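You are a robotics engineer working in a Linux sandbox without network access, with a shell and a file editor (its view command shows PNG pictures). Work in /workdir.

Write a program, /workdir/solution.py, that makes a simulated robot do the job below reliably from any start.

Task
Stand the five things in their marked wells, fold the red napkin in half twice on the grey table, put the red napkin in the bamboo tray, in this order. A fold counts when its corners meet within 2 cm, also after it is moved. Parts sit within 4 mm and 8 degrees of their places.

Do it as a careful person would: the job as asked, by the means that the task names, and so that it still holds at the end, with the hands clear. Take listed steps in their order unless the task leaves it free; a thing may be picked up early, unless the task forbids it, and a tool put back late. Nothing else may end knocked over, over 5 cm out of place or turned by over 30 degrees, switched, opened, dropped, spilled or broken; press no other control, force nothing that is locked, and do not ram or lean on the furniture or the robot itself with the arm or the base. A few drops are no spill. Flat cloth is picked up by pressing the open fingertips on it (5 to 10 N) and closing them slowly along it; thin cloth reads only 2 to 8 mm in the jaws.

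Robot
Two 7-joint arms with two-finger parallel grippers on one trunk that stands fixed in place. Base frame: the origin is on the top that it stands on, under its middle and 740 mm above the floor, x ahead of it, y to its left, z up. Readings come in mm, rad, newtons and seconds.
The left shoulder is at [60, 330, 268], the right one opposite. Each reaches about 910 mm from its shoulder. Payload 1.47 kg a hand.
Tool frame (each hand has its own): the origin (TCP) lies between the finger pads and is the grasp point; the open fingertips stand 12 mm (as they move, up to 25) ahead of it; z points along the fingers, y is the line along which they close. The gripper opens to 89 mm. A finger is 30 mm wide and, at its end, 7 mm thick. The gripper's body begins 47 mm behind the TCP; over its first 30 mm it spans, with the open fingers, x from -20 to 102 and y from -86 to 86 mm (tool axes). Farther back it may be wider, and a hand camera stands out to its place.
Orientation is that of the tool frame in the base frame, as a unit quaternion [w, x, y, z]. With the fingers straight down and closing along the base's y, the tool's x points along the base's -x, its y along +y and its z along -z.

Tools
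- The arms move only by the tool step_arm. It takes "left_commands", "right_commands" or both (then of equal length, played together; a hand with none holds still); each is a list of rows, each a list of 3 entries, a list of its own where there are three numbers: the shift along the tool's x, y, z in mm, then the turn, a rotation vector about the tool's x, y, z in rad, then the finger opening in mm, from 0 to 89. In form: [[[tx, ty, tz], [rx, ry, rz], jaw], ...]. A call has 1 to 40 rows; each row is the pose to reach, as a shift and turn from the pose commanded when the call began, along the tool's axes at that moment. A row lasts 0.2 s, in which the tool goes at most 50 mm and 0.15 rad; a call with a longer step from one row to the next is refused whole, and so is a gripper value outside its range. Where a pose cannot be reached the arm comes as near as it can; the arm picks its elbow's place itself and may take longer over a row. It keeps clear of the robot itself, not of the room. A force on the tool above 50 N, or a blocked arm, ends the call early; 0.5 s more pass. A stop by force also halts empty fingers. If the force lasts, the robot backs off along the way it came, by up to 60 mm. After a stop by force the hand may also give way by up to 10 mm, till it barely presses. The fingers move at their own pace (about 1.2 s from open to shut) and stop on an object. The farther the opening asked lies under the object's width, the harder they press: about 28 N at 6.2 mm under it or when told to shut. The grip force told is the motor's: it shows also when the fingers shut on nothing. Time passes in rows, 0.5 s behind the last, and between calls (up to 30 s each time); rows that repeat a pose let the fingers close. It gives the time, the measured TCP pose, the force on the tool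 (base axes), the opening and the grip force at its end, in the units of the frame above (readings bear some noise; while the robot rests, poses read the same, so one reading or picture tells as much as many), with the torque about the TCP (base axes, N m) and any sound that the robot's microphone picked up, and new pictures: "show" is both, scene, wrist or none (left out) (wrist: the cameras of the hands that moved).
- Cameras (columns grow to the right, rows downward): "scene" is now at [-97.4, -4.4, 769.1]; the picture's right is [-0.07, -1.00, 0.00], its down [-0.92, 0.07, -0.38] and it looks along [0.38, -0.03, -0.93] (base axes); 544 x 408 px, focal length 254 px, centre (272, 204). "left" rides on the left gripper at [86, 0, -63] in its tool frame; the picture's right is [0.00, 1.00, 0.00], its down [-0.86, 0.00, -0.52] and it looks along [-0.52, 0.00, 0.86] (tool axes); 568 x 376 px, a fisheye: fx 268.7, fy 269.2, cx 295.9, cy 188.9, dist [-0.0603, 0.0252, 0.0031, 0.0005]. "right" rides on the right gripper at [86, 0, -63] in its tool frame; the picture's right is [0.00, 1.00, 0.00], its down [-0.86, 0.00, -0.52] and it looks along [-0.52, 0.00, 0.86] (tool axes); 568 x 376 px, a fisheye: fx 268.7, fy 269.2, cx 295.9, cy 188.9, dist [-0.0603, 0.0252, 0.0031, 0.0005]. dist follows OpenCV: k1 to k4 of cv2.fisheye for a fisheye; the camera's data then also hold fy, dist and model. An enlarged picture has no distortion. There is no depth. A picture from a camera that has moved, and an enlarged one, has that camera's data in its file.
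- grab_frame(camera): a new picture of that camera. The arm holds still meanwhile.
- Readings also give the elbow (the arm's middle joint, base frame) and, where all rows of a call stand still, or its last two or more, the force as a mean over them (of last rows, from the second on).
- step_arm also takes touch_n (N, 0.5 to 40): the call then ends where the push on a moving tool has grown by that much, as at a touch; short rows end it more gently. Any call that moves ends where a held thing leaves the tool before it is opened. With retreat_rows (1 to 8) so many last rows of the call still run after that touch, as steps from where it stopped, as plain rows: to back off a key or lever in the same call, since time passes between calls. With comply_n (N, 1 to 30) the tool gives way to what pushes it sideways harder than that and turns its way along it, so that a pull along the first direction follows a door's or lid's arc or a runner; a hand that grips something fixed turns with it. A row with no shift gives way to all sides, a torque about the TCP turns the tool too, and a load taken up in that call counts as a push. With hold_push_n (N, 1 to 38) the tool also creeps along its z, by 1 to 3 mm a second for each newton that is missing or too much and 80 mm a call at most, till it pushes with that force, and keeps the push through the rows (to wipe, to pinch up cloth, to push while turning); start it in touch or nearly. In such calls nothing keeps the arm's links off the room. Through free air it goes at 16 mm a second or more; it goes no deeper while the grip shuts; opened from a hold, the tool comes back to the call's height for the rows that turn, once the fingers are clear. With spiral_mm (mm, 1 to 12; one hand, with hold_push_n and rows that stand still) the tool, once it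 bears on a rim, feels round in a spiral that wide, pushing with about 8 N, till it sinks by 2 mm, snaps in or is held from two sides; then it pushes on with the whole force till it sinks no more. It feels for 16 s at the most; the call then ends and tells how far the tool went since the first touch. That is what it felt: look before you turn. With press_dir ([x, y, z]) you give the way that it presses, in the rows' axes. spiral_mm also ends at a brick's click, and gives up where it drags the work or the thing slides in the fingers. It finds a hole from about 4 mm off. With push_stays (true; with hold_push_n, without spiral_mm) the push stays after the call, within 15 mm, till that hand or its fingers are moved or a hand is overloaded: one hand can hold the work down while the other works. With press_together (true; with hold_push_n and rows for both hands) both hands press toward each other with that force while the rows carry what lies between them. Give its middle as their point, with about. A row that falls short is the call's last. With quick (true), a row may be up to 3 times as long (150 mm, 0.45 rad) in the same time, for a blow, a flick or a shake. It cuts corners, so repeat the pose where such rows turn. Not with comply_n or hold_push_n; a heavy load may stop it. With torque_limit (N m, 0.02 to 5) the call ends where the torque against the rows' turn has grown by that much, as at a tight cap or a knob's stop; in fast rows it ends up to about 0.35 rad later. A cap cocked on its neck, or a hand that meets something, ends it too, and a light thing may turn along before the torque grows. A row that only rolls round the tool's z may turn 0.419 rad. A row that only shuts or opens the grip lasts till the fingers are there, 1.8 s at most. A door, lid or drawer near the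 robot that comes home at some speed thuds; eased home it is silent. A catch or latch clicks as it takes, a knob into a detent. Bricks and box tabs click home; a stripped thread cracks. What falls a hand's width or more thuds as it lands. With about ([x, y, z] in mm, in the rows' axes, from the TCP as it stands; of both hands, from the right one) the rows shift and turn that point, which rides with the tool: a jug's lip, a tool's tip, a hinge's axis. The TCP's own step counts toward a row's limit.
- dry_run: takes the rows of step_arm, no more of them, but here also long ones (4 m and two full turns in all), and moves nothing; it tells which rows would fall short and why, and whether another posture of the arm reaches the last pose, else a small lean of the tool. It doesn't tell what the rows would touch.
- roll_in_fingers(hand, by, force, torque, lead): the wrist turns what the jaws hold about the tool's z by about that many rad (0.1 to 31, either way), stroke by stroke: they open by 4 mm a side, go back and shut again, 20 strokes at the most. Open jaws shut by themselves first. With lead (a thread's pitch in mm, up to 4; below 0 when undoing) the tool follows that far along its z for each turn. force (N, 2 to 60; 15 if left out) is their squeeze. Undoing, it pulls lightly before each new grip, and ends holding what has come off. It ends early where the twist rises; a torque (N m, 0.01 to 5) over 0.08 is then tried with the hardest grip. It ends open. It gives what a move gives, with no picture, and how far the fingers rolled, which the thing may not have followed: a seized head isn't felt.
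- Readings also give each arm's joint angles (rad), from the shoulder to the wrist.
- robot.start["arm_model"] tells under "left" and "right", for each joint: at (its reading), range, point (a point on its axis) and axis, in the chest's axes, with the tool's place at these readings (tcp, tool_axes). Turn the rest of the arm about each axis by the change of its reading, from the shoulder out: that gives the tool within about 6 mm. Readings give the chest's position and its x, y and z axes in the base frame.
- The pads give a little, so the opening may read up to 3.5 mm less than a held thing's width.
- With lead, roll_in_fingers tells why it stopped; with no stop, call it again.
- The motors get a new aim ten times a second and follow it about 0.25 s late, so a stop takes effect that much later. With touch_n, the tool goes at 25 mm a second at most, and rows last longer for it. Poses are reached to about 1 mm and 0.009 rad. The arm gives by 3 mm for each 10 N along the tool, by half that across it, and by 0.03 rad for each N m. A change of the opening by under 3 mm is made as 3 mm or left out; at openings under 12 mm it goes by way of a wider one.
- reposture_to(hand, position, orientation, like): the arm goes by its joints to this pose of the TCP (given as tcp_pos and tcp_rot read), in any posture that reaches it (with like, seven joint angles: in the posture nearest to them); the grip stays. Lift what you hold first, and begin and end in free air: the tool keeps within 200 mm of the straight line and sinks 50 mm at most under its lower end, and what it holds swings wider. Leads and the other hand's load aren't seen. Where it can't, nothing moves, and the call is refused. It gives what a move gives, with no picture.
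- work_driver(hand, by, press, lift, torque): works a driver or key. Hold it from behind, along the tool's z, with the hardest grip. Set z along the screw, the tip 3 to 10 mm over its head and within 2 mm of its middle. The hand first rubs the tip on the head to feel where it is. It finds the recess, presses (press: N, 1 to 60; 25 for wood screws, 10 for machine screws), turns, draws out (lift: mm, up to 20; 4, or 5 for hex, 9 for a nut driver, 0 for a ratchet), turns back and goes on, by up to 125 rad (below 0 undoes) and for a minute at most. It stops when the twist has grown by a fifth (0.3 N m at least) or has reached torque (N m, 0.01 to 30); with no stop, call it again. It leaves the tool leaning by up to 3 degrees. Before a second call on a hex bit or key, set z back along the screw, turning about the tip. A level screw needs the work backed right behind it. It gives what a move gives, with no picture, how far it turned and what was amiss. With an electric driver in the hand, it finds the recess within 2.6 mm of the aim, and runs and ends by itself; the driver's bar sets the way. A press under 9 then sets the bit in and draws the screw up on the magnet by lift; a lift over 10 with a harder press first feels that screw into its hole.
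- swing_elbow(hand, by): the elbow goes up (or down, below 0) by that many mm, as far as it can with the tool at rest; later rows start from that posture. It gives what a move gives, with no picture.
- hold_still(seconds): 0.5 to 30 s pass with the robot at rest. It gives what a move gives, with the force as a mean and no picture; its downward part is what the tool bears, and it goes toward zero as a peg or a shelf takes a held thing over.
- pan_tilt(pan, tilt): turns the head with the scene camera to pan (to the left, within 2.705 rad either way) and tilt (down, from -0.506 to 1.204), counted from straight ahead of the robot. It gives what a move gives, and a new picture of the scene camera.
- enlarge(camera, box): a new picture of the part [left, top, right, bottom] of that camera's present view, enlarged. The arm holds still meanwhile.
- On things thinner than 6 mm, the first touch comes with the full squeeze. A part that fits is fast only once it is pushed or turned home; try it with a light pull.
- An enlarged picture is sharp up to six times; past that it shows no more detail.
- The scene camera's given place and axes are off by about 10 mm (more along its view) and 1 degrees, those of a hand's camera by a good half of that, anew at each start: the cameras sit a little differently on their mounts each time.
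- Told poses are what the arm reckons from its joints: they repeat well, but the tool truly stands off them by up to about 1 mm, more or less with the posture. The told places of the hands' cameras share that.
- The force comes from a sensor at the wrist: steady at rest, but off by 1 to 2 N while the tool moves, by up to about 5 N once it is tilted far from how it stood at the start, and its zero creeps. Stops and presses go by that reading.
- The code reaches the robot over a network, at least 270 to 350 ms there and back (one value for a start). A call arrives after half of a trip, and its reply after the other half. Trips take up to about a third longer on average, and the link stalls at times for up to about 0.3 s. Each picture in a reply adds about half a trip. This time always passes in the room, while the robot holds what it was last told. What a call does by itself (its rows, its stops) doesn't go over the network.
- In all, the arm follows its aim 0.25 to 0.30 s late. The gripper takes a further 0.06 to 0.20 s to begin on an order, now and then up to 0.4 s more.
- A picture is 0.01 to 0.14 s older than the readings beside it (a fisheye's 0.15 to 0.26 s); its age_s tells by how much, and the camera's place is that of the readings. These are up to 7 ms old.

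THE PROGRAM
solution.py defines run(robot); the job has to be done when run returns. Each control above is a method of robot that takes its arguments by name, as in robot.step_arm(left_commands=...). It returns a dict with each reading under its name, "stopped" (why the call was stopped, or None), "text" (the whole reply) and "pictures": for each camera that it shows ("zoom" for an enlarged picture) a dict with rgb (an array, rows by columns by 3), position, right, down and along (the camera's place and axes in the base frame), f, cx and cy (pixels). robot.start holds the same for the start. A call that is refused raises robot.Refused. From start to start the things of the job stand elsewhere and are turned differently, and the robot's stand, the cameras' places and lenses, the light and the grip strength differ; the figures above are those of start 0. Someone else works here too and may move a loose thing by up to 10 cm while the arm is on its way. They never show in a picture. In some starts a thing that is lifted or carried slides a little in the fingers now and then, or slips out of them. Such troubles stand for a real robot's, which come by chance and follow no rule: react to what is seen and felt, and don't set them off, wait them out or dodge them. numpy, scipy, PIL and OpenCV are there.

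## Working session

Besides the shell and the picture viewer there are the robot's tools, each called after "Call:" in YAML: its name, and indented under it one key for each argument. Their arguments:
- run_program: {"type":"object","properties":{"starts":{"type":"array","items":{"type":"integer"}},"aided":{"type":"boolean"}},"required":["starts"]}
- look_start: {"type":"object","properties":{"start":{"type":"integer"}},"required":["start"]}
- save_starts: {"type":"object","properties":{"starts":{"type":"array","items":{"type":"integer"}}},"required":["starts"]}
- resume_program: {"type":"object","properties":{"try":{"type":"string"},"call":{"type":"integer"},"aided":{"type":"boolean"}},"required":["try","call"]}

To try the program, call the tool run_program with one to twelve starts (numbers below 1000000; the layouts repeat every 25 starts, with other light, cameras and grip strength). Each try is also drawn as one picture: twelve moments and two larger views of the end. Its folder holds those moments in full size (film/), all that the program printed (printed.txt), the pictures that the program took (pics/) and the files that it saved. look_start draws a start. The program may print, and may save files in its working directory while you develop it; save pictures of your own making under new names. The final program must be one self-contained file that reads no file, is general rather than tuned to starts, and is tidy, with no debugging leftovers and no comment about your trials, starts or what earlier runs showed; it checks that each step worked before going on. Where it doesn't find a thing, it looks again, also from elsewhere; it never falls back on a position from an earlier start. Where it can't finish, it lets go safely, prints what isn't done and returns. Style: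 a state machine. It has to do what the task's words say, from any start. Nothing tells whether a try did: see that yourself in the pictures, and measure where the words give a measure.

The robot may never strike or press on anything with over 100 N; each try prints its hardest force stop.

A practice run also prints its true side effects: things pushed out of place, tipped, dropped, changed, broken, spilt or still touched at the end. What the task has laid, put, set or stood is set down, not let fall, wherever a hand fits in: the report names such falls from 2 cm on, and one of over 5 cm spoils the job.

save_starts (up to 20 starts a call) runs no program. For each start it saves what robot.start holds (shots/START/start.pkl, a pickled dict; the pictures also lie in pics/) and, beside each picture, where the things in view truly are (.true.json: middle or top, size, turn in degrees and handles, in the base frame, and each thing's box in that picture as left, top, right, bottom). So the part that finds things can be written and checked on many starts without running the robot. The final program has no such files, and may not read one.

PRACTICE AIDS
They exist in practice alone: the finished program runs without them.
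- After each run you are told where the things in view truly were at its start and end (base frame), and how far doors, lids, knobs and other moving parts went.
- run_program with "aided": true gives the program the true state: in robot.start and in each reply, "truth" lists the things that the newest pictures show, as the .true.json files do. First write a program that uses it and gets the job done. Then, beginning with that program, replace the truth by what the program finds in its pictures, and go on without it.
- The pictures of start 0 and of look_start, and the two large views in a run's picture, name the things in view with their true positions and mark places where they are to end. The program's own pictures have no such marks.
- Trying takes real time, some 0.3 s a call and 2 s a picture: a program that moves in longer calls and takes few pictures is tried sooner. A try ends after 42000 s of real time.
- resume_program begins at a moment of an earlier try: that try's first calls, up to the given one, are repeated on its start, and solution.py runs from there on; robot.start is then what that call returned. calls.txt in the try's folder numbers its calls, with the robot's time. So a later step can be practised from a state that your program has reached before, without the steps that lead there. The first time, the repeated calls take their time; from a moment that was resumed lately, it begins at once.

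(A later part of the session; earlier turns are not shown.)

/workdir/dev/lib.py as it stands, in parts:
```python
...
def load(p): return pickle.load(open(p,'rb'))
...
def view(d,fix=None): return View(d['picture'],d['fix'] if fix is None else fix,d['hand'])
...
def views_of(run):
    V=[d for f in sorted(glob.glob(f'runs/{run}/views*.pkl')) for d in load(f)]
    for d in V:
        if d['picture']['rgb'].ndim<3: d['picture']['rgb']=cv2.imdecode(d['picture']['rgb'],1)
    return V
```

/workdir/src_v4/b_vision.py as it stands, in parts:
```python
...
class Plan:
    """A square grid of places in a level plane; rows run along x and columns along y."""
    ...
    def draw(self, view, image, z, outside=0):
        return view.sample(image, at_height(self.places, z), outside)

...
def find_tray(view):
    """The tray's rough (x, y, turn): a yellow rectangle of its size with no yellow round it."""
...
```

View /workdir/pics/b.png

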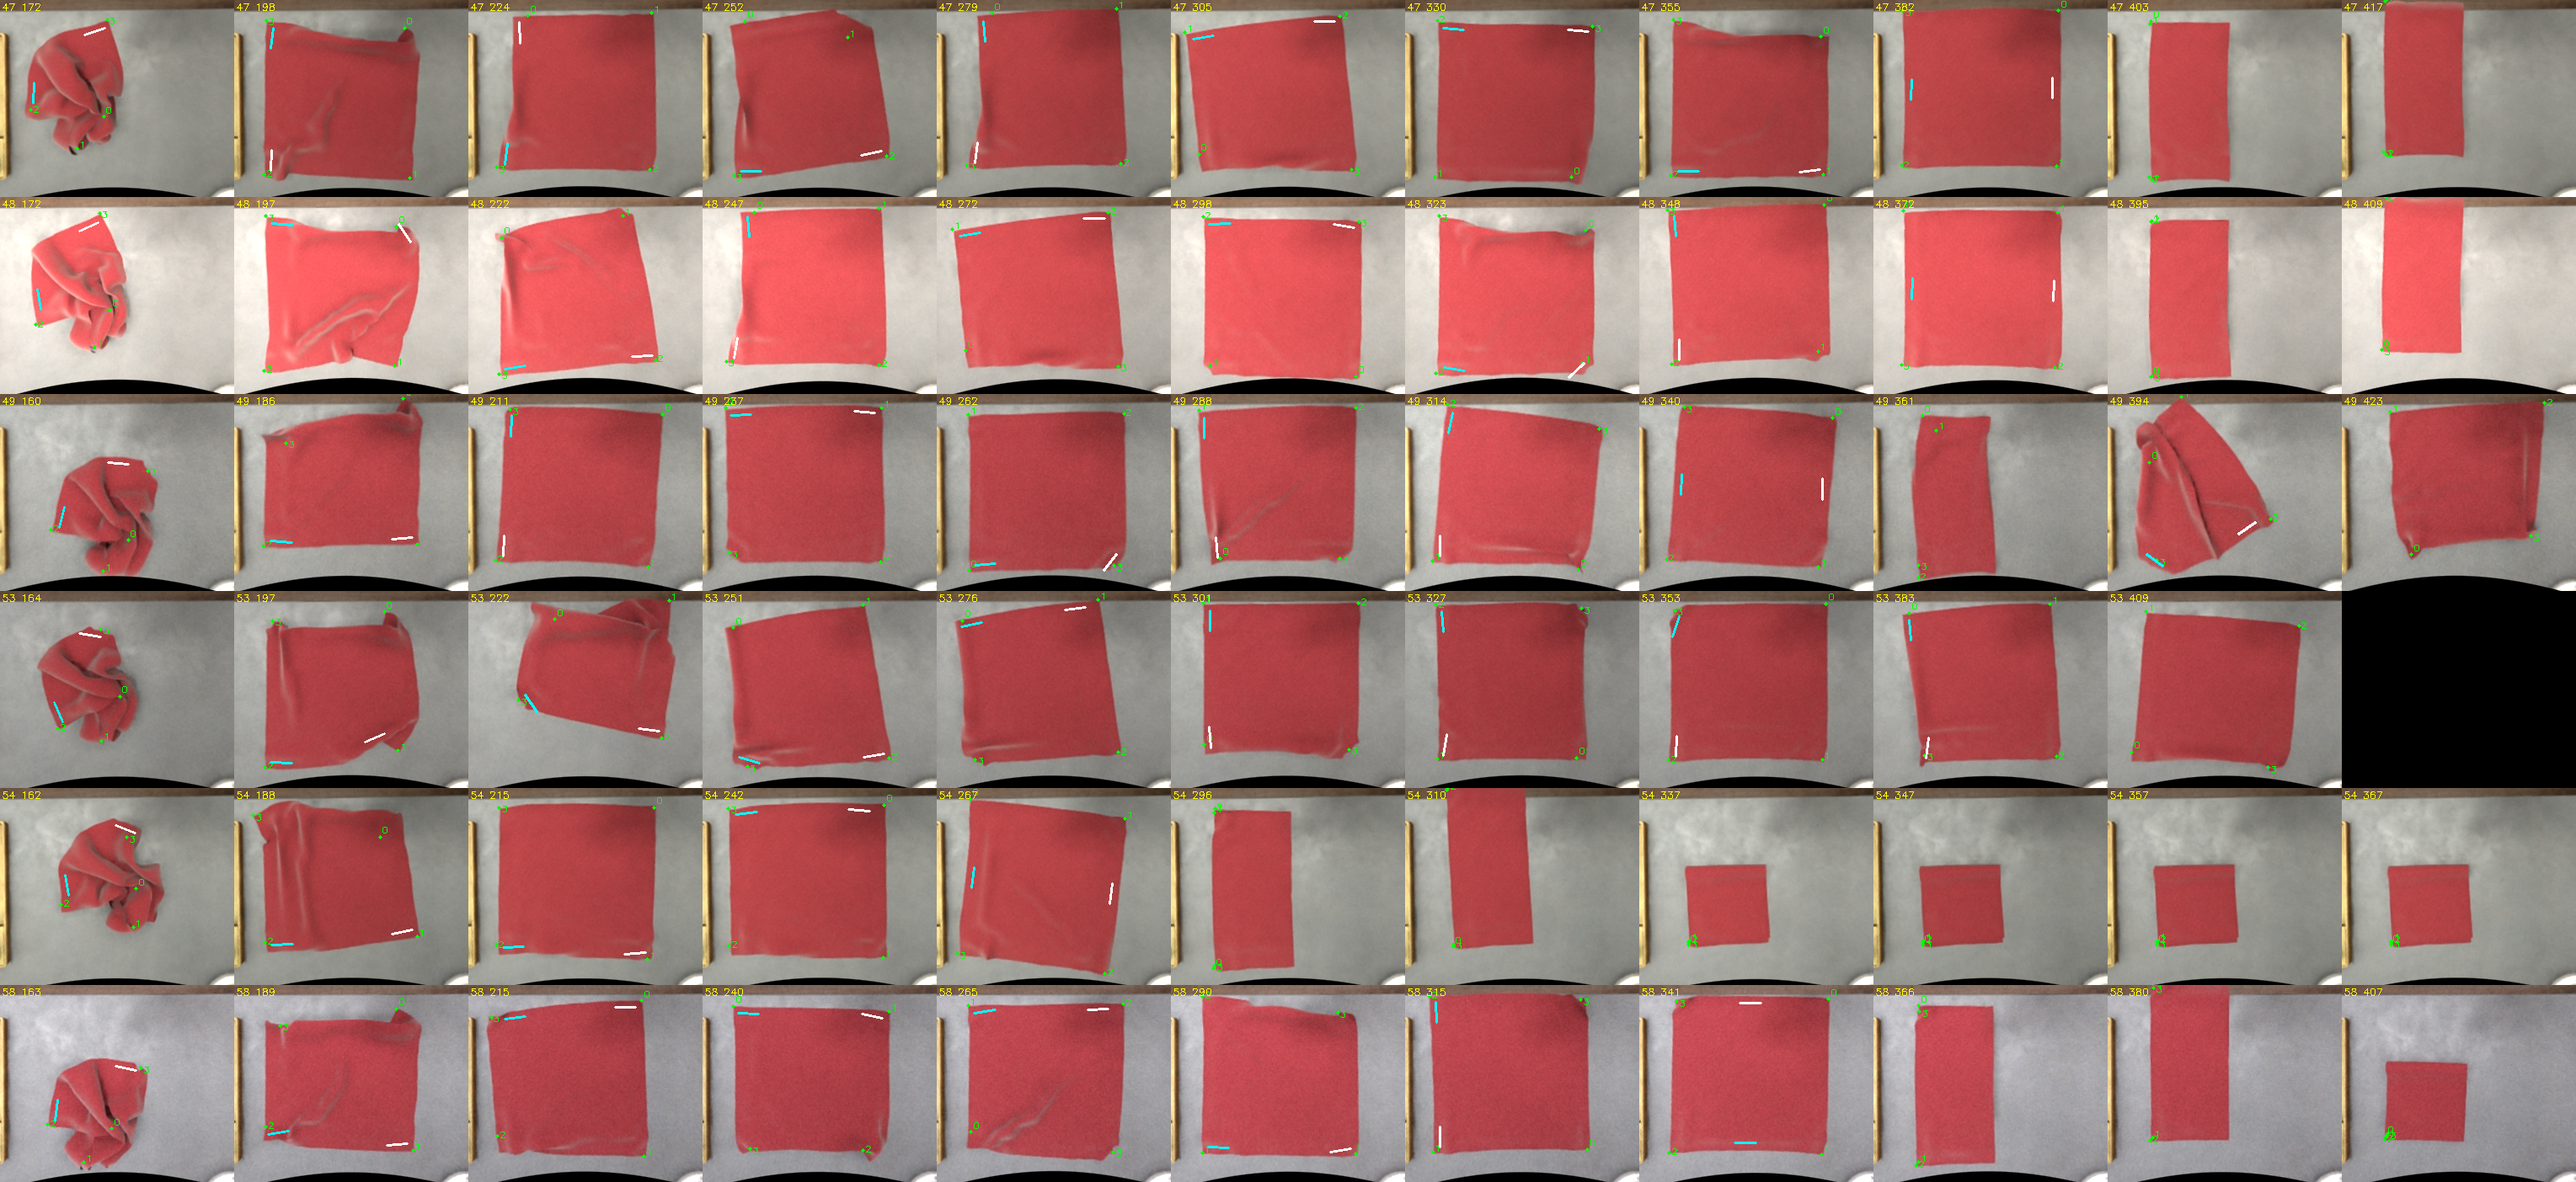

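View /workdir/pics/a.png

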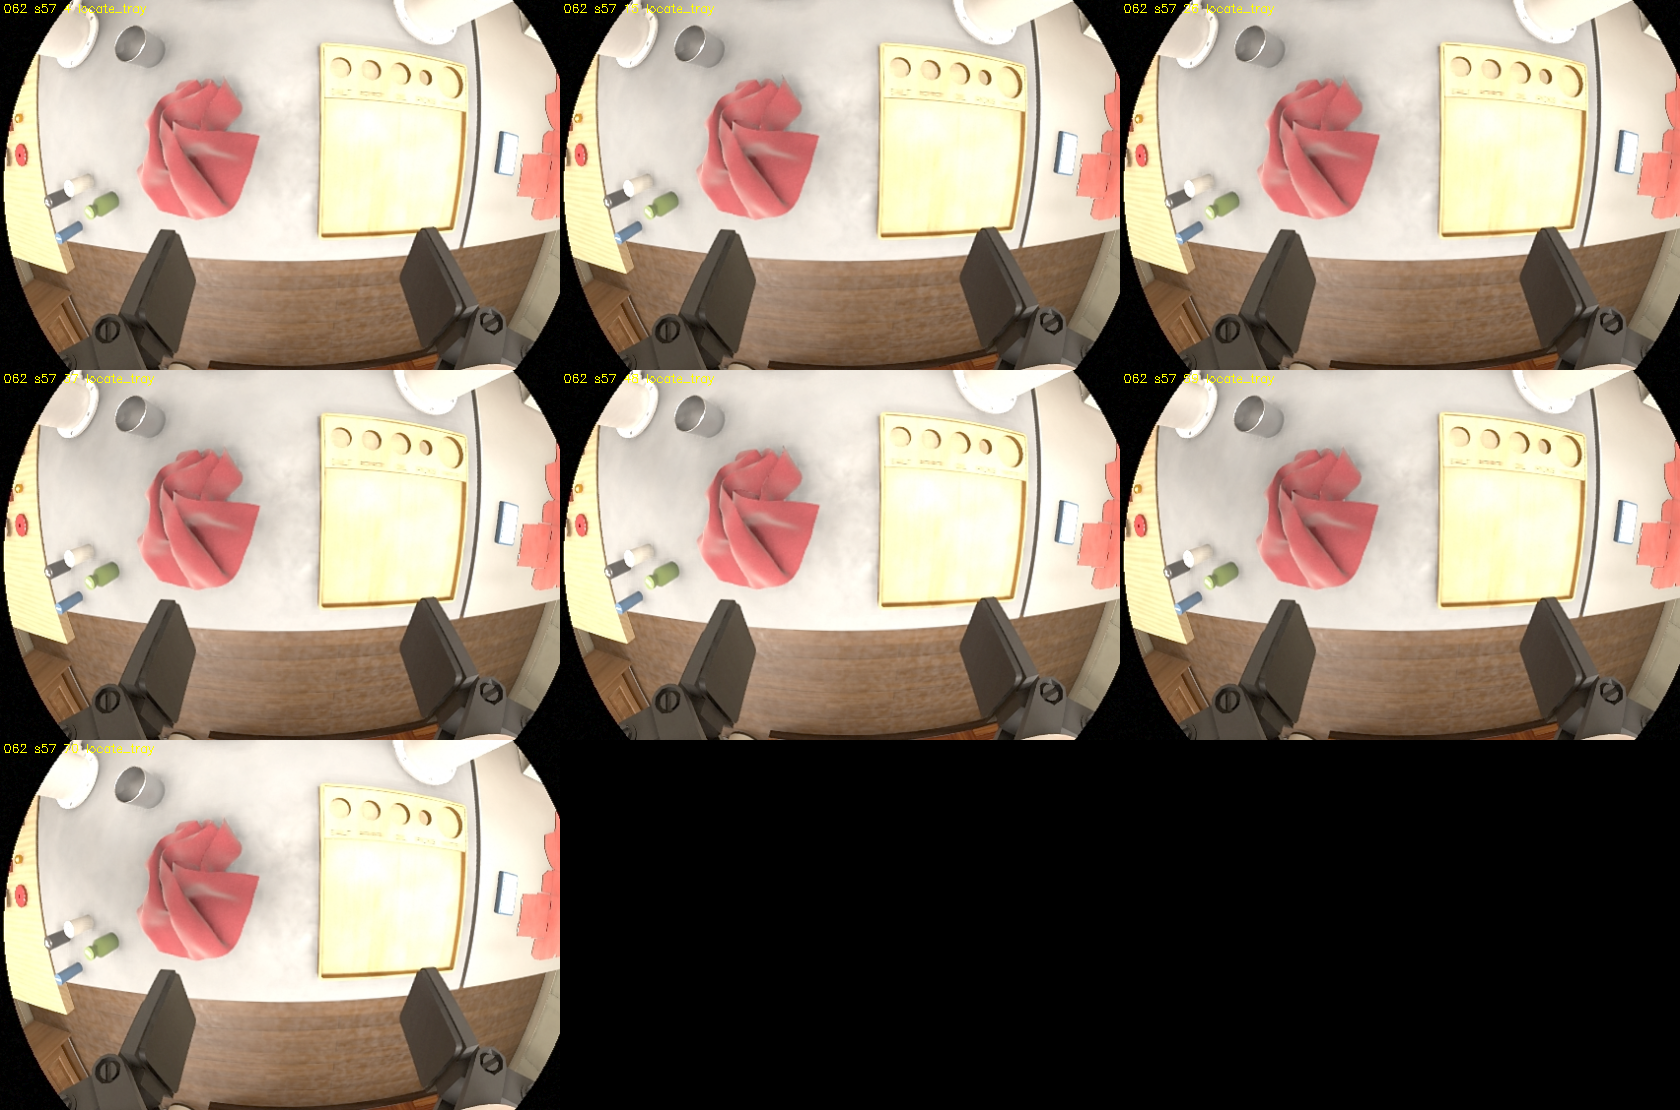

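```bash
cd /workdir; cat src/b_vision.py
```

```text
# ---------------------------------------------------------------- cameras

CAMERA_PLACE = np.array([86.0, 0.0, -63.0])
CAMERA_AXES = np.array([[0, 1, 0], [-0.8555, 0, -0.5178], [-0.5178, 0, 0.8555]])
STRAIGHT_DOWN = 0.544   # the pitch at which a hand's camera looks straight down


class View:
    """A picture and its camera. fix is the camera's true shift and turn on its mount."""

    def __init__(self, picture, fix, hand=None):
        self.picture, self.hand = picture, hand
        self.rgb = np.asarray(picture["rgb"], np.float32)
        self.focal = np.array([picture["f"], picture.get("fy", picture["f"])], float)
        self.centre = np.array([picture["cx"], picture["cy"]], float) - 0.5
        self.dist = picture["dist"] if picture.get("model") == "fisheye" else None
        self.mount(fix)

    def mount(self, fix):
        told = np.array([self.picture[name] for name in ("right", "down", "along")], float)
        self.place = np.array(self.picture["position"], float) + fix[:3] @ told
        self.axes = matrix_of(fix[3:]).T @ told

    def project(self, points):
        local = (points - self.place) @ self.axes.T
        flat = local[..., :2] / np.maximum(local[..., 2:], 1.0)
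        if self.dist is not None:
            radius = np.maximum(length(flat), 1e-9)
            slant = np.arctan(radius)
            bent = slant * np.polyval([*self.dist[::-1], 1.0], slant ** 2)
            flat = flat * (bent / radius)[..., None]
        return flat * self.focal + self.centre

    def sample(self, image, points, outside=0):
        """The image's values where a two-dimensional array of points is seen."""
        return cv2.remap(image, self.project(points).astype(np.float32), None, cv2.INTER_LINEAR,
                         borderValue=(outside,) * 4)

    def open_part(self):
        """1 where the picture shows the room, 0 where it shows the hand or lies off the lens."""
        mask = np.ones(self.rgb.shape[:2], np.float32)
        if self.dist is not None:
            rows, columns = np.indices(mask.shape)
            mask[np.hypot(columns - self.centre[0], rows - self.centre[1]) > 1.04 * self.focal[0]] = 0
        if self.hand is not None:
            place, axes, opening = self.hand
            half, tip = opening / 2, finger_length(max(opening, 0.0)) + 2
            boxes = [((-17, 17), (side * (half - 2), side * (half + wide)), ends)
                     for side in (-1, 1) for wide, ends in ((14, (-25, tip)), (38, (-60, tip - 44)))]
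            for box in boxes + [((-20, 24), (-90, 90), (-70, -45))]:
                corners = np.stack(np.meshgrid(*[np.linspace(*ends, 3) for ends in box]), -1)
                pixels = self.project(corners.reshape(-1, 3) @ axes.T + place)
                cv2.fillConvexPoly(mask, cv2.convexHull(np.clip(pixels, -9e3, 9e3).astype(np.int32)), 0)
        return mask


class Plan:
    """A square grid of places in a level plane; rows run along x and columns along y."""

    def __init__(self, low, high, cell):
        self.low, self.cell = np.array(low, float), cell
        lines = [np.arange(a, b, cell) for a, b in zip(low, high)]
        self.places = np.stack(np.meshgrid(*lines, indexing="ij"), -1)

    def draw(self, view, image, z, outside=0):
        return view.sample(image, at_height(self.places, z), outside)

    def place_of(self, pixels):
        """Places of (column, row) pairs."""
        return self.low + np.asarray(pixels, float)[..., ::-1] * self.cell

    def pixel_of(self, places):
        return ((np.asarray(places, float) - self.low) / self.cell)[..., ::-1]


def blurred(image, sigma):
    return cv2.GaussianBlur(image, (0, 0), sigma)


def trace_circle(view, image, middle, z, radius, reach, rising=False, mask=None):
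    """Follows a level circle's edge, looking reach to either side of where it is expected.

    Returns its middle, its radius and the share of its round that was seen as an edge.
    rising asks for an image that grows brighter outward.
    """
    ways, middle = ring(72), np.array(middle, float)
    mask = view.open_part() if mask is None else mask
    share = 0.0
    for span in (reach, max(reach / 2.5, 1.2), 1.2):
        offsets = np.linspace(-span, span, 41)
        points = at_height(middle + ways[:, None] * (radius + offsets)[:, None], z)
        slope = np.gradient(view.sample(image, points).reshape(72, 41, -1), offsets, axis=1)
        slope = slope.mean(-1) if rising else length(slope)
        slope[:, [0, -1]] = 0
        best = slope.argmax(1)
        usable = (view.sample(mask, points).min(1) > 0.99) & (slope.max(1) > 1.5) & (best > 1) & (best < 39)
        if usable.sum() < 12:
            return middle, radius, 0.0
        design, edges = np.c_[ways, np.ones(72)][usable], offsets[best][usable]
        weights, change = np.ones(len(edges)), np.zeros(3)
        for scale in (span, span / 2, span / 4, 0.35, 0.35):
            change = np.linalg.solve((design.T * weights) @ design + np.diag([0.05, 0.05, 2.0]),
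                                     (design.T * weights) @ edges)
            weights = 1 / (1 + ((edges - design @ change) / scale) ** 2) ** 2
        middle, radius = middle + change[:2], radius + change[2]
        share = np.sum(np.abs(edges - design @ change) < 0.6) / 72
    return middle, radius, share


# ---------------------------------------------------------------- tray

TRAY_SIZE = np.array([300.0, 258.0])
TRAY_RIM = 20.0
TRAY_FLOOR = 5.0
TRAY_OPEN = np.array([[-64.0, -123.0], [144.0, 123.0]])    # the open part, from the tray's middle
WELL_TOP = 21.5
WELLS = np.array([[-112.0, y] for y in (-100.0, -54.0, -6.0, 39.0, 90.0)])
WELL_RADII = np.array([16.0, 16.0, 18.0, 13.0, 28.0])


def on_tray(tray, points):
    """Base-frame places of points given in the frame of a tray at (x, y, turn)."""
    return tray[:2] + turned(points, tray[2])


def beyond_tray(tray, places):
    """How far places lie outside the tray; below zero they lie within it."""
    return (np.abs(turned(places - tray[:2], -tray[2])) - TRAY_SIZE / 2).max(-1)


def corners_of(low, high):
    return np.array([low, [high[0], low[1]], high, [low[0], high[1]]], float)


def find_tray(view):
    """The tray's rough (x, y, turn): a yellow rectangle of its size with no yellow round it."""
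    plan = Plan((-20, -400), (680, 660), 5.0)
    red, green, blue = np.moveaxis(plan.draw(view, blurred(view.rgb, 1.0), TRAY_RIM) + 8, -1, 0)
    tint = np.log(np.sqrt(red * green) / blue)
    table = np.abs(plan.places - (250, 0)).max(-1) < 220
    grey = np.median(tint[table & (red / green < 1.25 * np.percentile((red / green)[table], 10))])
    yellow = ((tint - grey > 0.22) & (green > 0.62 * red) & (green > 45)).astype(np.float32)
    offsets = Plan((-225, -225), (226, 226), 5.0).places
    best = (0.0, None)
    for turn in np.radians(np.arange(-24, 25, 3)):
        beyond = beyond_tray(np.array([0, 0, turn]), offsets)
        inner, outer = beyond < 0, (beyond > 0) & (beyond < 30)
        pattern = (inner / inner.sum() - 0.8 * outer / outer.sum()).astype(np.float32)
        score = cv2.filter2D(yellow, -1, pattern, borderType=cv2.BORDER_CONSTANT)
        if score.max() > best[0]:
            best = score.max(), np.r_[plan.places.reshape(-1, 2)[score.argmax()], turn]
    return best[1] if best[0] > 0.5 else None


def find_wells(view, tray, wanted, reach):
    """Middles of the wanted wells, by number, that are seen within reach of where they were."""
    light = blurred(view.rgb[..., :2].mean(-1), 0.8)
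    mask = view.open_part()
    middles = on_tray(tray, WELLS)
    margin = reach + 45
    plan = Plan(middles.min(0) - margin, middles.max(0) + margin, 1.0)
    flat = blurred(np.log(plan.draw(view, light, WELL_TOP) + 10), 1.5)
    clear = cv2.erode(plan.draw(view, mask, WELL_TOP), np.ones((9, 9)))
    slopes = np.array(np.gradient(flat)) * clear
    slopes *= 0.03 / np.maximum(np.hypot(*slopes), 0.03)
    offsets = Plan((-32, -32), (33, 33), 1.0).places
    rims = {}
    for i in wanted:
        band = np.exp(-0.5 * (length(offsets) - WELL_RADII[i]) ** 2)
        outward = offsets / np.maximum(length(offsets), 1)[..., None] * (band / band.sum())[..., None]
        rims[i] = sum(cv2.filter2D(slopes[k].astype(np.float32), -1, outward[..., k]) for k in (0, 1))
    shifts = Plan((-reach, -reach), (reach + 1, reach + 1), 1.0).places
    broad = {i: cv2.dilate(rim, np.ones((7, 7))) + rim for i, rim in rims.items()}
    best = (-np.inf, middles)
    for turn in np.radians(np.arange(-6, 7, 2)):
        row = middles[2] + turned(middles - middles[2], turn)
        score = sum(cv2.remap(broad[i], plan.pixel_of(row[i] + shifts).astype(np.float32), None, 1)
                    for i in wanted) - 0.01 * abs(turn)
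        if score.max() > best[0]:
            best = score.max(), row + shifts.reshape(-1, 2)[score.argmax()]
    found = {}
    for i in wanted:
        near = np.where(length(plan.places - best[1][i]) < 7, rims[i], -1)
        guess = plan.places.reshape(-1, 2)[near.argmax()]
        middle, radius, share = trace_circle(view, light, guess, WELL_TOP, WELL_RADII[i], 3.0, True, mask)
        if share > 0.5 and abs(radius / WELL_RADII[i] - 1) < 0.12:
            found[i] = middle
    return found


def word_slimness(view, tray, well):
    """Length over height of the word that is printed beside a well."""
    cells = Plan((-83, WELLS[well, 1] - 21), (-69, WELLS[well, 1] + 21), 0.4).places
    light = view.sample(view.rgb.mean(-1), at_height(on_tray(tray, cells), WELL_TOP))
    paper = cv2.morphologyEx(blurred(light, 1.0), cv2.MORPH_CLOSE, np.ones((11, 11)))
    ink = 1 - blurred(light, 1.0) / np.maximum(paper, 1)
    across, along = cells[ink > 0.45 * np.percentile(ink, 98)].T
    return np.ptp(np.percentile(along, [3, 97])) / max(np.ptp(np.percentile(across, [8, 92])), 1.0)


def read_labels(view, tray):
    """The well for each label. Three go by their size; PEPPER is a slimmer word than SALT."""
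    salt, pepper = sorted((0, 1), key=lambda well: word_slimness(view, tray, well))
    return {"SALT": salt, "PEPPER": pepper, "OIL": 2, "PICKS": 3, "WATER": 4}


def calibrate(sightings, tray, fix, known):
    """Fits the tray's place, and the camera's mount unless it is known, to the wells as seen.

    sightings lists (view, well numbers, pixels). Returns the tray, the camera's fix and
    the largest miss in mm.
    """
    def misses(values):
        found = []
        for view, numbers, pixels in sightings:
            view.mount(values[3:])
            wells = at_height(on_tray(values[:3], WELLS[numbers]), WELL_TOP)
            found.append((view.project(wells) - pixels) * (view.place[2] - WELL_TOP) / view.focal)
        return np.concatenate(found).ravel()

    guess = np.r_[tray, fix]
    spread = np.r_[100, 100, 0.1, np.array([5, 5, 8, 0.01, 0.01, 0.01]) * (0.02 if known else 1)]
    fit = least_squares(lambda values: np.r_[misses(values) / 0.5, (values - guess) / spread],
                        guess, x_scale=spread)
    return fit.x[:3], fit.x[3:], np.abs(misses(fit.x)).max()
```

```bash
cd /workdir; cat src/c_things.py; cat dev/lib.py | head -60
```

```text
# ---------------------------------------------------------------- the five things

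@dataclass(frozen=True)
class Kind:
    """A thing's shape, its look and where it is gripped."""
    name: str
    label: str      # of its well
    radius: float   # where it is gripped
    height: float
    top: float      # radius of its top
    shade: tuple    # its side against the table: log brightness, log red/green, log blue/green
    grip: float     # height of the TCP on it
    reach: float    # how far the TCP stands short of its axis

    @property
    def opening(self):
        return 2 * self.radius + 20


KINDS = (Kind("toothpick case", "PICKS", 12, 72, 12.3, (-0.75, -0.18, 0.16), 66, 13),
         Kind("water cup", "WATER", 28.5, 72, 29.2, (-0.5, 0.0, 0.0), 74, 11),
         Kind("oil cruet", "OIL", 17, 76, 12.4, (-0.75, -0.13, -0.38), 54, 13),
         Kind("pepper shaker", "PEPPER", 15, 63, 14.2, (-1.05, 0.0, 0.0), 58, 14),
         Kind("salt shaker", "SALT", 15, 63, 14.2, (-0.1, 0.04, -0.07), 58, 14))
GRIP_PITCH = 0.8
PLACING_HEADING = 2.07  # from the tray's x axis; leaves the fingers room among the wells
CARRY_HEIGHT = 95.0     # of a carried thing's foot
LEAST_SCORE = 0.15


def shades_of(view):
    """Log brightness, log red/green and log blue/green of each pixel, against the table's grey."""
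    red, green, blue = np.moveaxis(np.log(blurred(view.rgb, 0.7) + 5), -1, 0)
    shades = np.stack([(red + green + blue) / 3, red - green, blue - green], -1)
    table = Plan((120, -420), (480, 80), 8.0)
    seen = table.draw(view, view.open_part(), 0) > 0.99
    samples = table.draw(view, shades, 0)[seen] if seen.any() else shades.reshape(-1, 3)
    unred = samples[:, 1] < np.percentile(samples[:, 1], 10) + 0.25
    return shades - np.median(samples[unred], axis=0)


def edge_ways(image, seen):
    """The cosine and the sine of twice each cell's slope angle, fading where there is no edge."""
    along_x, along_y = np.gradient(blurred(image, 0.7), axis=(0, 1))
    xx, yy, xy = [(a * b).sum(-1) for a, b in ((along_x,) * 2, (along_y,) * 2, (along_x, along_y))]
    weight = seen / (xx + yy + 0.05 ** 2)
    return (xx - yy) * weight, 2 * xy * weight


def bell(offsets, sigma):
    return np.exp(-0.5 * (offsets / sigma) ** 2)


def mean_under(image, weights):
    return cv2.filter2D(image, -1, weights / np.abs(weights).sum())


def ring_evidence(image, seen, radius):
    """For each cell of a plan, how fully edges run round it at that many cells."""
    offsets = Plan((-int(radius) - 3,) * 2, (int(radius) + 4,) * 2, 1.0).places
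    band = bell(length(offsets) - radius, 0.7)
    twice = unit(2 * np.arctan2(offsets[..., 1], offsets[..., 0]))
    return sum(cv2.filter2D(edges, -1, band * part) for edges, part in zip(edge_ways(image, seen), twice)) / band.sum()


def standing_scores(views, kinds, plan, floor=0.0):
    """How well each kind's top edge and side shade fit at each place of the plan."""
    scores = {kind: np.full(plan.places.shape[:2], 0.3 * np.log(0.1)) for kind in kinds}
    counts = {kind: np.full(plan.places.shape[:2], 0.3) for kind in kinds}
    for view in views:
        shades, mask = shades_of(view), view.open_part()
        sides = [plan.draw(view, shades, floor + z) for z in (22, 30, 38)]
        for kind in kinds:
            top = floor + kind.height
            seen = cv2.erode(plan.draw(view, mask, top), np.ones((5, 5)))
            edge = ring_evidence(plan.draw(view, shades, top), seen, kind.top / plan.cell)
            match = np.mean([1 / (1 + (((side - kind.shade) / (0.4, 0.13, 0.15)) ** 2).sum(-1))
                             for side in sides], axis=0)
            fit = blurred(edge * (0.2 + 0.8 * match), 0.6)
            scores[kind] += seen * np.log(np.maximum(fit, 0.02))
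            counts[kind] += seen
    return {kind: np.exp(scores[kind] / counts[kind]) for kind in kinds}


def find_things(views, kinds, plan, free):
    """Places of those of the kinds that stand on the plan's free cells, no two in one spot."""
    choices = []
    for kind, score in standing_scores(views, kinds, plan).items():
        score *= free
        peaks = [(LEAST_SCORE, kind, None)]
        while len(peaks) < 4 and score.max() > LEAST_SCORE:
            place = plan.places.reshape(-1, 2)[score.argmax()]
            peaks.append((score.max(), kind, place))
            score[length(plan.places - place) < 22] = 0
        choices.append(peaks)

    def worth(choice):
        standing = [(kind, place) for _, kind, place in choice if place is not None]
        apart = all(length(p - q) > a.radius + b.radius - 4 for (a, p), (b, q) in combinations(standing, 2))
        return apart * sum(score for score, _, _ in choice)

    return {kind: place for _, kind, place in max(product(*choices), key=worth) if place is not None}


def trace_top(view, kind, place, floor, reach, mask=None):
    """The middle of a thing's top, if its round edge shows within reach of the place."""
    shades, z = blurred(np.log(view.rgb + 10), 0.6), floor + kind.height
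    mask = view.open_part() if mask is None else mask
    plan = Plan(place - reach - kind.top - 6, place + reach + kind.top + 6, 1.0)
    evidence = ring_evidence(2 * plan.draw(view, shades, z), plan.draw(view, mask, z), kind.top)
    guess = plan.places.reshape(-1, 2)[np.argmax(evidence * (length(plan.places - place) < reach))]
    middle, radius, share = trace_circle(view, 60 * shades, guess, z, kind.top, 3.0, mask=mask)
    return middle if share > 0.55 and abs(radius / kind.top - 1) < 0.17 else None


def grip_pose(kind, place, floor, heading):
    """The hand's pose that grips a thing whose foot is at that place and height."""
    return pose_of(place - kind.reach * unit(heading), floor + kind.grip, heading, GRIP_PITCH)


def clearance(pose, opening, others):
    """The least room between the hand and the other things, given as (kind, place, floor)."""
    points = hand_points(opening) @ axes_of(pose).T + pose[:3]
    room = [np.hypot(np.maximum(length(points[:, :2] - place) - kind.radius, 0),
                     np.maximum(points[:, 2] - floor - kind.height, 0)).min()
            for kind, place, floor in others]
    return min(room, default=np.inf)


def approach_pose(grip):
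    """From here the hand's camera sees the thing that it is about to grip."""
    return raised(shifted(grip, -25 * unit(grip[3])), 68)


def carry_poses(kind, grip, well, heading):
    """From the grip up, round the robot's trunk, to where the well shows beyond the thing."""
    behind = well - (2.3 * kind.top + 30) * unit(heading)
    return [raised(grip, CARRY_HEIGHT), grip_pose(kind, (max(grip[0], 310), -50), CARRY_HEIGHT, heading),
            grip_pose(kind, behind, CARRY_HEIGHT, heading)]


def ways_to_grip(arm, kind, place, others, well, placing_heading):
    """Grips by which the thing can be taken to its well, the best first, as (hold, heading)."""
    rated = []
    for slant, shy in product(np.radians(np.arange(-176, 177, 8)), (0, 4)):
        hold, heading = replace(kind, reach=kind.reach + shy), angle_of(place - arm.foot) + slant
        grip = grip_pose(hold, place, 0.0, heading)
        room = clearance(grip, kind.opening, others)
        if room > 3 and arm.foot_room(grip, kind.opening) > FOOT_ROOM:
            rated.append((min(room, 20) - 3 * abs(slant - 1.6) - 3 * shy, hold, heading, grip))
    for _, hold, heading, grip in sorted(rated, key=lambda way: -way[0]):
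        stops = [approach_pose(grip), grip, *carry_poses(hold, grip, well, placing_heading)]
        joints = arm.posture(stops[0])
        poses = [pose for a, b in zip(stops, stops[1:]) for pose in steps_between(a, b, 60, 0.3)]
        if joints is not None and arm.follow(joints, poses) is not None:
            yield hold, heading


# ---- a thing that has fallen over

FALLEN_PITCH = -0.35    # of the grip on it; a quarter turn upward from there stands it on its far end
LEAST_LYING_SCORE = 0.11
LEAST_MARKS = 0.12      # the contrast on a thing's top


def find_fallen(views, kind, plan, free, turns, floor=0.0):
    """The score, place and turn at which the long edges, ends and shade of a lying thing fit best."""
    size = 2 * int(kind.height / 4 + 8)
    offsets = Plan((-size,) * 2, (size + 1,) * 2, plan.cell).places
    scores, counts = np.full((len(turns), *plan.places.shape[:2]), 0.3 * np.log(0.05)), 0.3
    for view in views:
        shades = shades_of(view)
        flank, back = [plan.draw(view, shades, floor + share * kind.radius) for share in (1.0, 1.85)]
        seen = cv2.erode(plan.draw(view, view.open_part(), floor + kind.radius), np.ones((5, 5)))
        edges = np.array([edge_ways(flank, seen), edge_ways(back, seen)])
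        match = 1 / (1 + (((flank - kind.shade) / (0.6, 0.13, 0.15)) ** 2).sum(-1))
        for score, turn in zip(scores, turns):
            along, across = np.moveaxis(turned(offsets, -turn), -1, 0)
            on_flank, on_back = np.tensordot(edges, unit(2 * turn), (1, 0))
            within, wide = np.abs(along) < 0.45 * kind.height, np.abs(across) < 0.7 * kind.radius
            one, other = [np.maximum(mean_under(-on_flank, within * bell(across - side * kind.radius, 2.5)), 0)
                          for side in (-1.05, 1.05)]
            ends = np.maximum(mean_under(on_back, wide * bell(np.abs(along) - kind.height / 2, 2.5)), 0)
            fit = np.sqrt(one * other) * (0.3 + 2 * ends) * (0.2 + 0.8 * mean_under(match, 1.0 * within * wide))
            score += seen * np.log(np.maximum(fit, 0.02))
        counts += seen
    scores = np.exp(scores / counts) * free
    turn, row, column = np.unravel_index(scores.argmax(), scores.shape)
    return scores.max(), plan.places[row, column], turns[turn]


def end_marks(view, kind, place, floor, heading):
    """The contrast on the end of a lying thing that points toward heading. Its foot is plain."""
    spots = Plan((-kind.radius - 12,) * 2, (kind.radius + 12.5,) * 2, 1.0).places
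    face = view.sample(np.log(view.rgb + 10), at_height(
        place + kind.height / 2 * unit(heading) + spots[..., :1] * unit(heading + PI / 2),
        floor + kind.radius + spots[..., 1:]))
    rim = np.maximum(*[ring_evidence(2 * face, 1.0, radius) for radius in (kind.top, kind.radius)])
    middle = spots.reshape(-1, 2)[np.argmax(rim * (length(spots) < 8))]
    return face.mean(-1)[length(spots - middle) < 0.65 * kind.top].std()


def fallen_grip(kind, place, floor, heading, pitch=FALLEN_PITCH):
    """The hand's pose that grips a lying thing near the end that points toward heading."""
    return pose_of(place + (kind.grip - 5 - kind.height / 2 - 15 * (pitch - FALLEN_PITCH)) * unit(heading),
                   floor + max(30.0, kind.radius + 10), heading, pitch)


def stood_up(kind, place, heading):
    """The pose in which that grip has the thing standing at the place."""
    short = max(30.0 - kind.radius, 10.0)
    return pose_of(place - short * unit(heading), kind.grip - 5, heading, FALLEN_PITCH + PI / 2)
import pickle,json,time,glob,sys
for f in sorted(glob.glob('src/*.py')): exec(open(f).read())
np.set_printoptions(precision=2, suppress=True, linewidth=170)
def load(p): return pickle.load(open(p,'rb'))
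def things(s):
    th={}
    for c in ['scene','left','right']:
        for t in json.load(open(f'shots/{s%25}/pics/000_{c}.true.json'))['things']: th.setdefault(t['name'],t)
    return th
def view(d,fix=None): return View(d['picture'],d['fix'] if fix is None else fix,d['hand'])
def save(im,name='a'): cv2.imwrite(f'pics/{name}.png',np.clip(im,0,255).astype('u1')[:,:,::-1])
def tile(ims,cols):
    H=max(i.shape[0] for i in ims);W=max(i.shape[1] for i in ims)
    ims=[np.pad(i,((0,H-i.shape[0]),(0,W-i.shape[1]),(0,0))) for i in ims]
    while len(ims)%cols: ims.append(ims[0]*0)
    return np.vstack([np.hstack(ims[i:i+cols]) for i in range(0,len(ims),cols)])
S0=load('shots/0/start.pkl'); ARMS={h:Arm(S0['arm_model'][h],np.array(S0['chest position'])) for h in HANDS}

def views_of(run):
    V=[d for f in sorted(glob.glob(f'runs/{run}/views*.pkl')) for d in load(f)]
    for d in V:
        if d['picture']['rgb'].ndim<3: d['picture']['rgb']=cv2.imdecode(d['picture']['rgb'],1)
    return V
```

```bash
cd /workdir; cat > dev/t50.py <<'E'
exec(open('dev/lib.py').read())
import os
out=[]
for d in sorted(glob.glob('runs/05[5-9]_*')+glob.glob('runs/06[02]_*')):
    r=d[5:]
    try: V=views_of(r)
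    except Exception as e: continue
    if not V or V[0].get('tag')!='locate_tray': continue
    keep=[v for v in V if v.get('tag') in('locate_tray','measure_wells')][:4]+[v for v in V if v.get('tag')=='survey_things'][:3]+[v for v in V if v.get('tag')=='stow'][:1]
    out.append((r,keep))
pickle.dump(out,open('pics/first.pkl','wb')); print(len(out))
for r,V in out:
    v=view(V[0]); t=[t for t in V[0]['truth'] or [] if t['name']=='bamboo tray']
    if not t: continue
    m=np.array(t[0]['middle'][:2])
    def col(lo,hi): return np.median(Plan(lo,hi,5.).draw(v,v.rgb,10).reshape(-1,3),0)
    tr=col(m-(40,100),m+(120,100)); tb=col((380,60),(480,120)); fl=col((540,0),(640,300))
    f=lambda c:(round(float(np.log(np.sqrt((c[0]+8)*(c[1]+8))/(c[2]+8))),2))
    print(r,tr,tb,fl,'tint',round(f(tr)-f(tb),2),round(f(fl)-f(tb),2),'G',round(tr[1]/tb[1],2),round(fl[1]/tb[1],2), find_tray(v)-np.r_[m,0])
E
python3 dev/t50.py
```

```text
56
```

```bash
cd /workdir; cat > dev/t51.py <<'E'
exec(open('dev/lib.py').read())
for r,V in load('pics/first.pkl'):
    v=view(V[0]); s=int(r.split('start')[1]); 
    t=[t for d in V for t in d['truth'] or [] if t['name']=='bamboo tray']
    m=np.array(t[0]['middle'][:2]) if t else np.array([300.,270])
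    def col(lo,hi): return np.median(Plan(lo,hi,5.).draw(v,v.rgb,10).reshape(-1,3),0)
    tr=col(m-(40,100),m+(120,100)); tb=col((380,40),(480,80)); fl=col((540,0),(640,300))
    f=lambda c:(round(float(np.log(np.sqrt((c[0]+8)*(c[1]+8))/(c[2]+8))),2))
    print(r,tr,tb,fl,'tint',round(f(tr)-f(tb),2),round(f(fl)-f(tb),2),'G',round(tr[1]/tb[1],2),round(fl[1]/tb[1],2), find_tray(v)-np.r_[m,0])
E
python3 dev/t51.py
```

```text
Traceback (most recent call last):
  File "/workdir/dev/t51.py", line 5, in <module>
    m=np.array(t[0]['middle'][:2]) if t else np.array([300.,270])
               ~~~~^^^^^^^^^^
KeyError: 'middle'
```

```bash
cd /workdir; sed -i "s/if t\['name'\]=='bamboo tray'\]/if t['name']=='taste tray']/; s/np.array(t\[0\]\['middle'\]\[:2\])/np.array([300.,[v for k,v in t[0].items() if k.startswith('top') or k=='middle'][0][1]])/" dev/t51.py; python3 dev/t51.py || python3 -c "
exec(open('dev/lib.py').read())
print([t for t in load('pics/first.pkl')[-1][1][0]['truth'] if 'tray' in t['name']])"
```

```text
056_start25 [235.43 208.72 145.17] [162.25 156.71 150.41] [71.82 50.27 34.45] tint 0.35 0.41 G 1.33 0.32 [-5.  5.  0.]
056_start26 [210.23 175.65 112.93] [138.88 129.83 117.82] [61.34 40.27 24.79] tint 0.38 0.45 G 1.35 0.31 [ -5. -10.   0.]
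056_start27 [177.29 145.65  93.16] [114.74 105.99  96.86] [50.14 32.42 19.97] tint 0.39 0.43 G 1.37 0.31 [0. 0. 0.]
056_start28 [248.04 219.75 147.2 ] [166.93 162.   151.97] [80.34 56.44 38.1 ] tint 0.36 0.41 G 1.36 0.35 [-5.  0.  0.]
056_start29 [240.41 201.07 133.84] [161.16 151.79 141.92] [73.52 50.06 32.74] tint 0.38 0.43 G 1.32 0.33 [-5. -5.  0.]
056_start30 [199.48 162.43 104.43] [132.62 122.76 114.61] [60.25 40.15 26.56] tint 0.41 0.41 G 1.32 0.33 [0. 0. 0.]
056_start31 [207.45 166.78 106.26] [137.28 124.96 113.25] [58.6  37.38 22.87] tint 0.39 0.44 G 1.33 0.3 [ 0. -5.  0.]
056_start32 [245.   198.97 129.34] [163.25 149.18 136.62] [70.63 45.95 29.29] tint 0.38 0.43 G 1.33 0.31 [-5.  0.  0.]
056_start33 [231.04 198.17 132.06] [152.15 147.06 137.03] [68.46 47.85 31.42] tint 0.38 0.43 G 1.35 0.33 [ 5. 10.  0.]
056_start34 [234.   215.57 153.96] [160.3  156.36 149.71] [71.01 50.   34.08] tint 0.31 0.43 G 1.38 0.32 [ 0. -5.  0.]
057_start1 [208.07 178.96 121.35] [137.56 133.57 127.79] [61.41 42.56 28.64] tint 0.38 0.42 G 1.34 0.32 [-5.  5.  0.]
057_start11 [227.57 191.6  124.11] [148.3  141.27 128.11] [67.4  46.27 29.58] tint 0.38 0.41 G 1.36 0.33 [-5. -5.  0.]
057_start13 [234.39 204.28 140.89] [150.9  144.6  138.71] [70.86 48.85 33.06] tint 0.36 0.43 G 1.41 0.34 [0. 0. 0.]
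057_start2 [254.21 215.98 143.9 ] [175.53 157.92 145.98] [80.35 51.56 33.37] tint 0.34 0.43 G 1.37 0.33 [  0. -15.   0.]
057_start3 [251.99 203.7  133.22] [167.68 151.39 141.35] [81.66 53.36 35.84] tint 0.4 0.42 G 1.35 0.35 [ 0. 10.  0.]
057_start4 [226.2  216.92 165.83] [156.17 165.02 172.6 ] [72.34 56.   43.16] tint 0.35 0.41 G 1.31 0.34 [0. 5. 0.]
057_start5 [229.18 196.64 126.53] [148.95 143.23 132.44] [70.19 48.74 31.91] tint 0.4 0.42 G 1.37 0.34 [-5.  5.  0.]
057_start6 [247.59 213.95 144.73] [160.93 155.36 147.85] [71.26 49.77 33.38] tint 0.38 0.43 G 1.38 0.32 [0. 0. 0.]
057_start7 [224.34 196.99 134.3 ] [154.98 149.64 142.26] [67.78 46.69 31.02] tint 0.37 0.44 G 1.32 0.31 [  5. -10.   0.]
057_start8 [229.33 208.68 147.29] [164.98 157.94 148.94] [78.24 54.11 36.68] tint 0.3 0.41 G 1.32 0.34 [0. 5. 0.]
058_start0 [246.32 226.69 156.12] [169.07 167.88 156.14] [77.81 56.1  37.57] tint 0.33 0.42 G 1.35 0.33 [0. 5. 0.]
058_start10 [215.75 184.04 126.41] [139.66 134.27 129.32] [63.06 43.59 30.32] tint 0.38 0.41 G 1.37 0.32 [5. 5. 0.]
058_start12 [194.18 168.58 119.  ] [127.02 124.86 124.12] [53.85 37.59 25.55] tint 0.39 0.45 G 1.35 0.3 [ 5. -5.  0.]
058_start13 [234.31 204.01 140.7 ] [150.87 144.93 138.91] [70.58 48.67 33.02] tint 0.36 0.43 G 1.41 0.34 [0. 0. 0.]
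058_start14 [254.35 235.62 170.24] [185.8  174.06 163.48] [89.39 60.38 40.66] tint 0.26 0.43 G 1.35 0.35 [-5.  0.  0.]
058_start15 [216.38 197.86 145.35] [136.56 139.08 140.94] [61.6  45.28 32.5 ] tint 0.36 0.43 G 1.42 0.33 [  5. -20.   0.]
058_start16 [230.87 204.28 134.4 ] [160.59 152.84 137.92] [74.77 51.45 32.49] tint 0.34 0.43 G 1.34 0.34 [5. 0. 0.]
058_start17 [218.01 182.   119.62] [143.09 134.88 125.27] [65.56 44.49 29.62] tint 0.38 0.4 G 1.35 0.33 [0. 0. 0.]
058_start19 [242.66 207.83 135.45] [167.7  157.42 142.53] [79.19 53.46 34.12] tint 0.36 0.43 G 1.32 0.34 [5. 0. 0.]
058_start20 [239.59 209.   141.68] [159.29 155.14 146.41] [74.18 52.48 35.82] tint 0.37 0.41 G 1.35 0.34 [-5.  0.  0.]
058_start23 [225.87 194.7  131.25] [143.99  94.61  91.31] [66.93 47.05 32.34] tint 0.22 0.23 G 2.06 0.5 [ 5. -5.  0.]
058_start9 [221.68 188.99 130.45] [144.92 138.6  134.23] [63.21 43.56 29.63] tint 0.38 0.43 G 1.36 0.31 [ 0. -5.  0.]
060_start35 [187.41 164.12 109.41] [122.83 121.46 114.57] [53.36 37.65 24.5 ] tint 0.39 0.43 G 1.35 0.31 [-5.  0.  0.]
060_start36 [229.89 203.47 139.31] [151.88 144.78 134.52] [70.53 48.   30.99] tint 0.33 0.44 G 1.41 0.33 [  5. -10.   0.]
060_start37 [230.85 202.6  140.  ] [152.91 152.07 146.97] [69.38 50.04 34.85] tint 0.38 0.41 G 1.33 0.33 [ 0. -5.  0.]
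060_start38 [244.91 198.9  128.34] [160.   145.29 131.03] [71.42 46.   28.7 ] tint 0.38 0.44 G 1.37 0.32 [-5.  0.  0.]
060_start39 [237.48 204.41 142.18] [153.66 147.95 142.88] [71.56 49.47 33.9 ] tint 0.37 0.43 G 1.38 0.33 [ 0. -5.  0.]
060_start40 [202.72 177.38 122.55] [127.62 126.27 121.26] [59.15 41.81 27.71] tint 0.37 0.44 G 1.4 0.33 [0. 0. 0.]
060_start41 [221.82 184.   119.15] [144.24 134.4  122.95] [64.45 42.49 26.5 ] tint 0.38 0.44 G 1.37 0.32 [-5. -5.  0.]
060_start42 [232.92 217.12 158.16] [162.99 164.46 162.92] [72.81 52.86 37.2 ] tint 0.34 0.44 G 1.32 0.32 [-5. -5.  0.]
060_start43 [236.23 197.06 138.05] [150.25 136.61 133.77] [68.08 45.   30.97] tint 0.37 0.43 G 1.44 0.33 [-5. -5.  0.]
060_start44 [229.68 201.62 137.7 ] [149.58 146.49 139.91] [67.4  47.46 32.38] tint 0.38 0.42 G 1.38 0.32 [ 0. -5.  0.]
060_start45 [231.   195.51 132.07] [152.09 144.   136.96] [67.72 45.66 30.28] tint 0.38 0.44 G 1.36 0.32 [-5.  5.  0.]
060_start46 [234.83 205.5  142.53] [151.53 148.94 143.98] [69.15 49.   33.85] tint 0.37 0.42 G 1.38 0.33 [0. 5. 0.]
062_start47 [208.1  183.28 122.93] [134.17  89.33  84.45] [59.6  42.36 27.82] tint 0.2 0.25 G 2.05 0.47 [ 0. -5.  0.]
062_start48 [252.85 231.16 163.86] [178.54 121.5  115.08] [80.08 56.19 38.87] tint 0.14 0.24 G 1.9 0.46 [-5. 10.  0.]
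062_start49 [211.57 186.42 127.97] [138.56 138.5  133.84] [62.86 45.26 31.44] tint 0.39 0.41 G 1.35 0.33 [-5.  0.  0.]
062_start50 [254.54 236.8  159.85] [181.13 174.17 156.69] [84.14 58.84 37.35] tint 0.29 0.43 G 1.36 0.34 [ 5. -5.  0.]
062_start51 [247.06 212.62 145.59] [160.2  154.51 148.03] [72.14 50.26 34.51] tint 0.37 0.41 G 1.38 0.33 [0. 5. 0.]
062_start52 [254.19 226.13 151.4 ] [174.67 169.2  158.69] [78.63 55.58 37.5 ] tint 0.36 0.41 G 1.34 0.33 [0. 5. 0.]
062_start53 [193.89 170.66 115.41] [124.76 123.97 120.22] [54.36 38.67 26.17] tint 0.4 0.43 G 1.38 0.31 [ 0. -5.  0.]
062_start54 [207.43 185.5  126.3 ] [131.34 132.02 125.93] [55.79 40.08 26.66] tint 0.38 0.43 G 1.41 0.3 [  0. -15.   0.]
062_start55 [222.8  205.1  144.79] [144.81 149.27 149.55] [68.12 51.05 37.4 ] tint 0.39 0.41 G 1.37 0.34 [5. 0. 0.]
062_start56 [248.95 209.04 138.  ] [168.64 157.47 145.8 ] [75.27 50.93 33.4 ] tint 0.37 0.42 G 1.33 0.32 [ 0. -5.  0.]
062_start57 [254.94 254.93 216.  ] [254.76 248.24 234.44] [117.76  83.07  57.56] tint 0.09 0.42 G 1.03 0.33 [275.   -85.     0.42]
062_start58 [207.62 189.23 141.82] [147.28 146.   149.04] [68.08 48.81 36.38] tint 0.34 0.41 G 1.3 0.33 [5. 0. 0.]
```

Call:
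save_starts:
  starts: [57,500,501,502,503,504,505,506,507,508,509,510,511,512,513,514,515,516,517,518]

```text
shots/57: start.pkl, pics/000_scene.true.json, pics/000_right.true.json, pics/000_left.true.json
shots/500: start.pkl, pics/000_scene.true.json, pics/000_right.true.json, pics/000_left.true.json
shots/501: start.pkl, pics/000_scene.true.json, pics/000_right.true.json, pics/000_left.true.json
shots/502: start.pkl, pics/000_scene.true.json, pics/000_right.true.json, pics/000_left.true.json
shots/503: start.pkl, pics/000_scene.true.json, pics/000_right.true.json, pics/000_left.true.json
shots/504: start.pkl, pics/000_scene.true.json, pics/000_right.true.json, pics/000_left.true.json
shots/505: start.pkl, pics/000_scene.true.json, pics/000_right.true.json, pics/000_left.true.json
shots/506: start.pkl, pics/000_scene.true.json, pics/000_right.true.json, pics/000_left.true.json
shots/507: start.pkl, pics/000_scene.true.json, pics/000_right.true.json, pics/000_left.true.json
shots/508: start.pkl, pics/000_scene.true.json, pics/000_right.true.json, pics/000_left.true.json
shots/509: start.pkl, pics/000_scene.true.json, pics/000_right.true.json, pics/000_left.true.json
shots/510: start.pkl, pics/000_scene.true.json, pics/000_right.true.json, pics/000_left.true.json
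shots/511: start.pkl, pics/000_scene.true.json, pics/000_right.true.json, pics/000_left.true.json
shots/512: start.pkl, pics/000_scene.true.json, pics/000_right.true.json, pics/000_left.true.json
shots/513: start.pkl, pics/000_scene.true.json, pics/000_right.true.json, pics/000_left.true.json
shots/514: start.pkl, pics/000_scene.true.json, pics/000_right.true.json, pics/000_left.true.json
shots/515: start.pkl, pics/000_scene.true.json, pics/000_right.true.json, pics/000_left.true.json
shots/516: start.pkl, pics/000_scene.true.json, pics/000_right.true.json, pics/000_left.true.json
shots/517: start.pkl, pics/000_scene.true.json, pics/000_right.true.json, pics/000_left.true.json
shots/518: start.pkl, pics/000_scene.true.json, pics/000_right.true.json, pics/000_left.true.json
```

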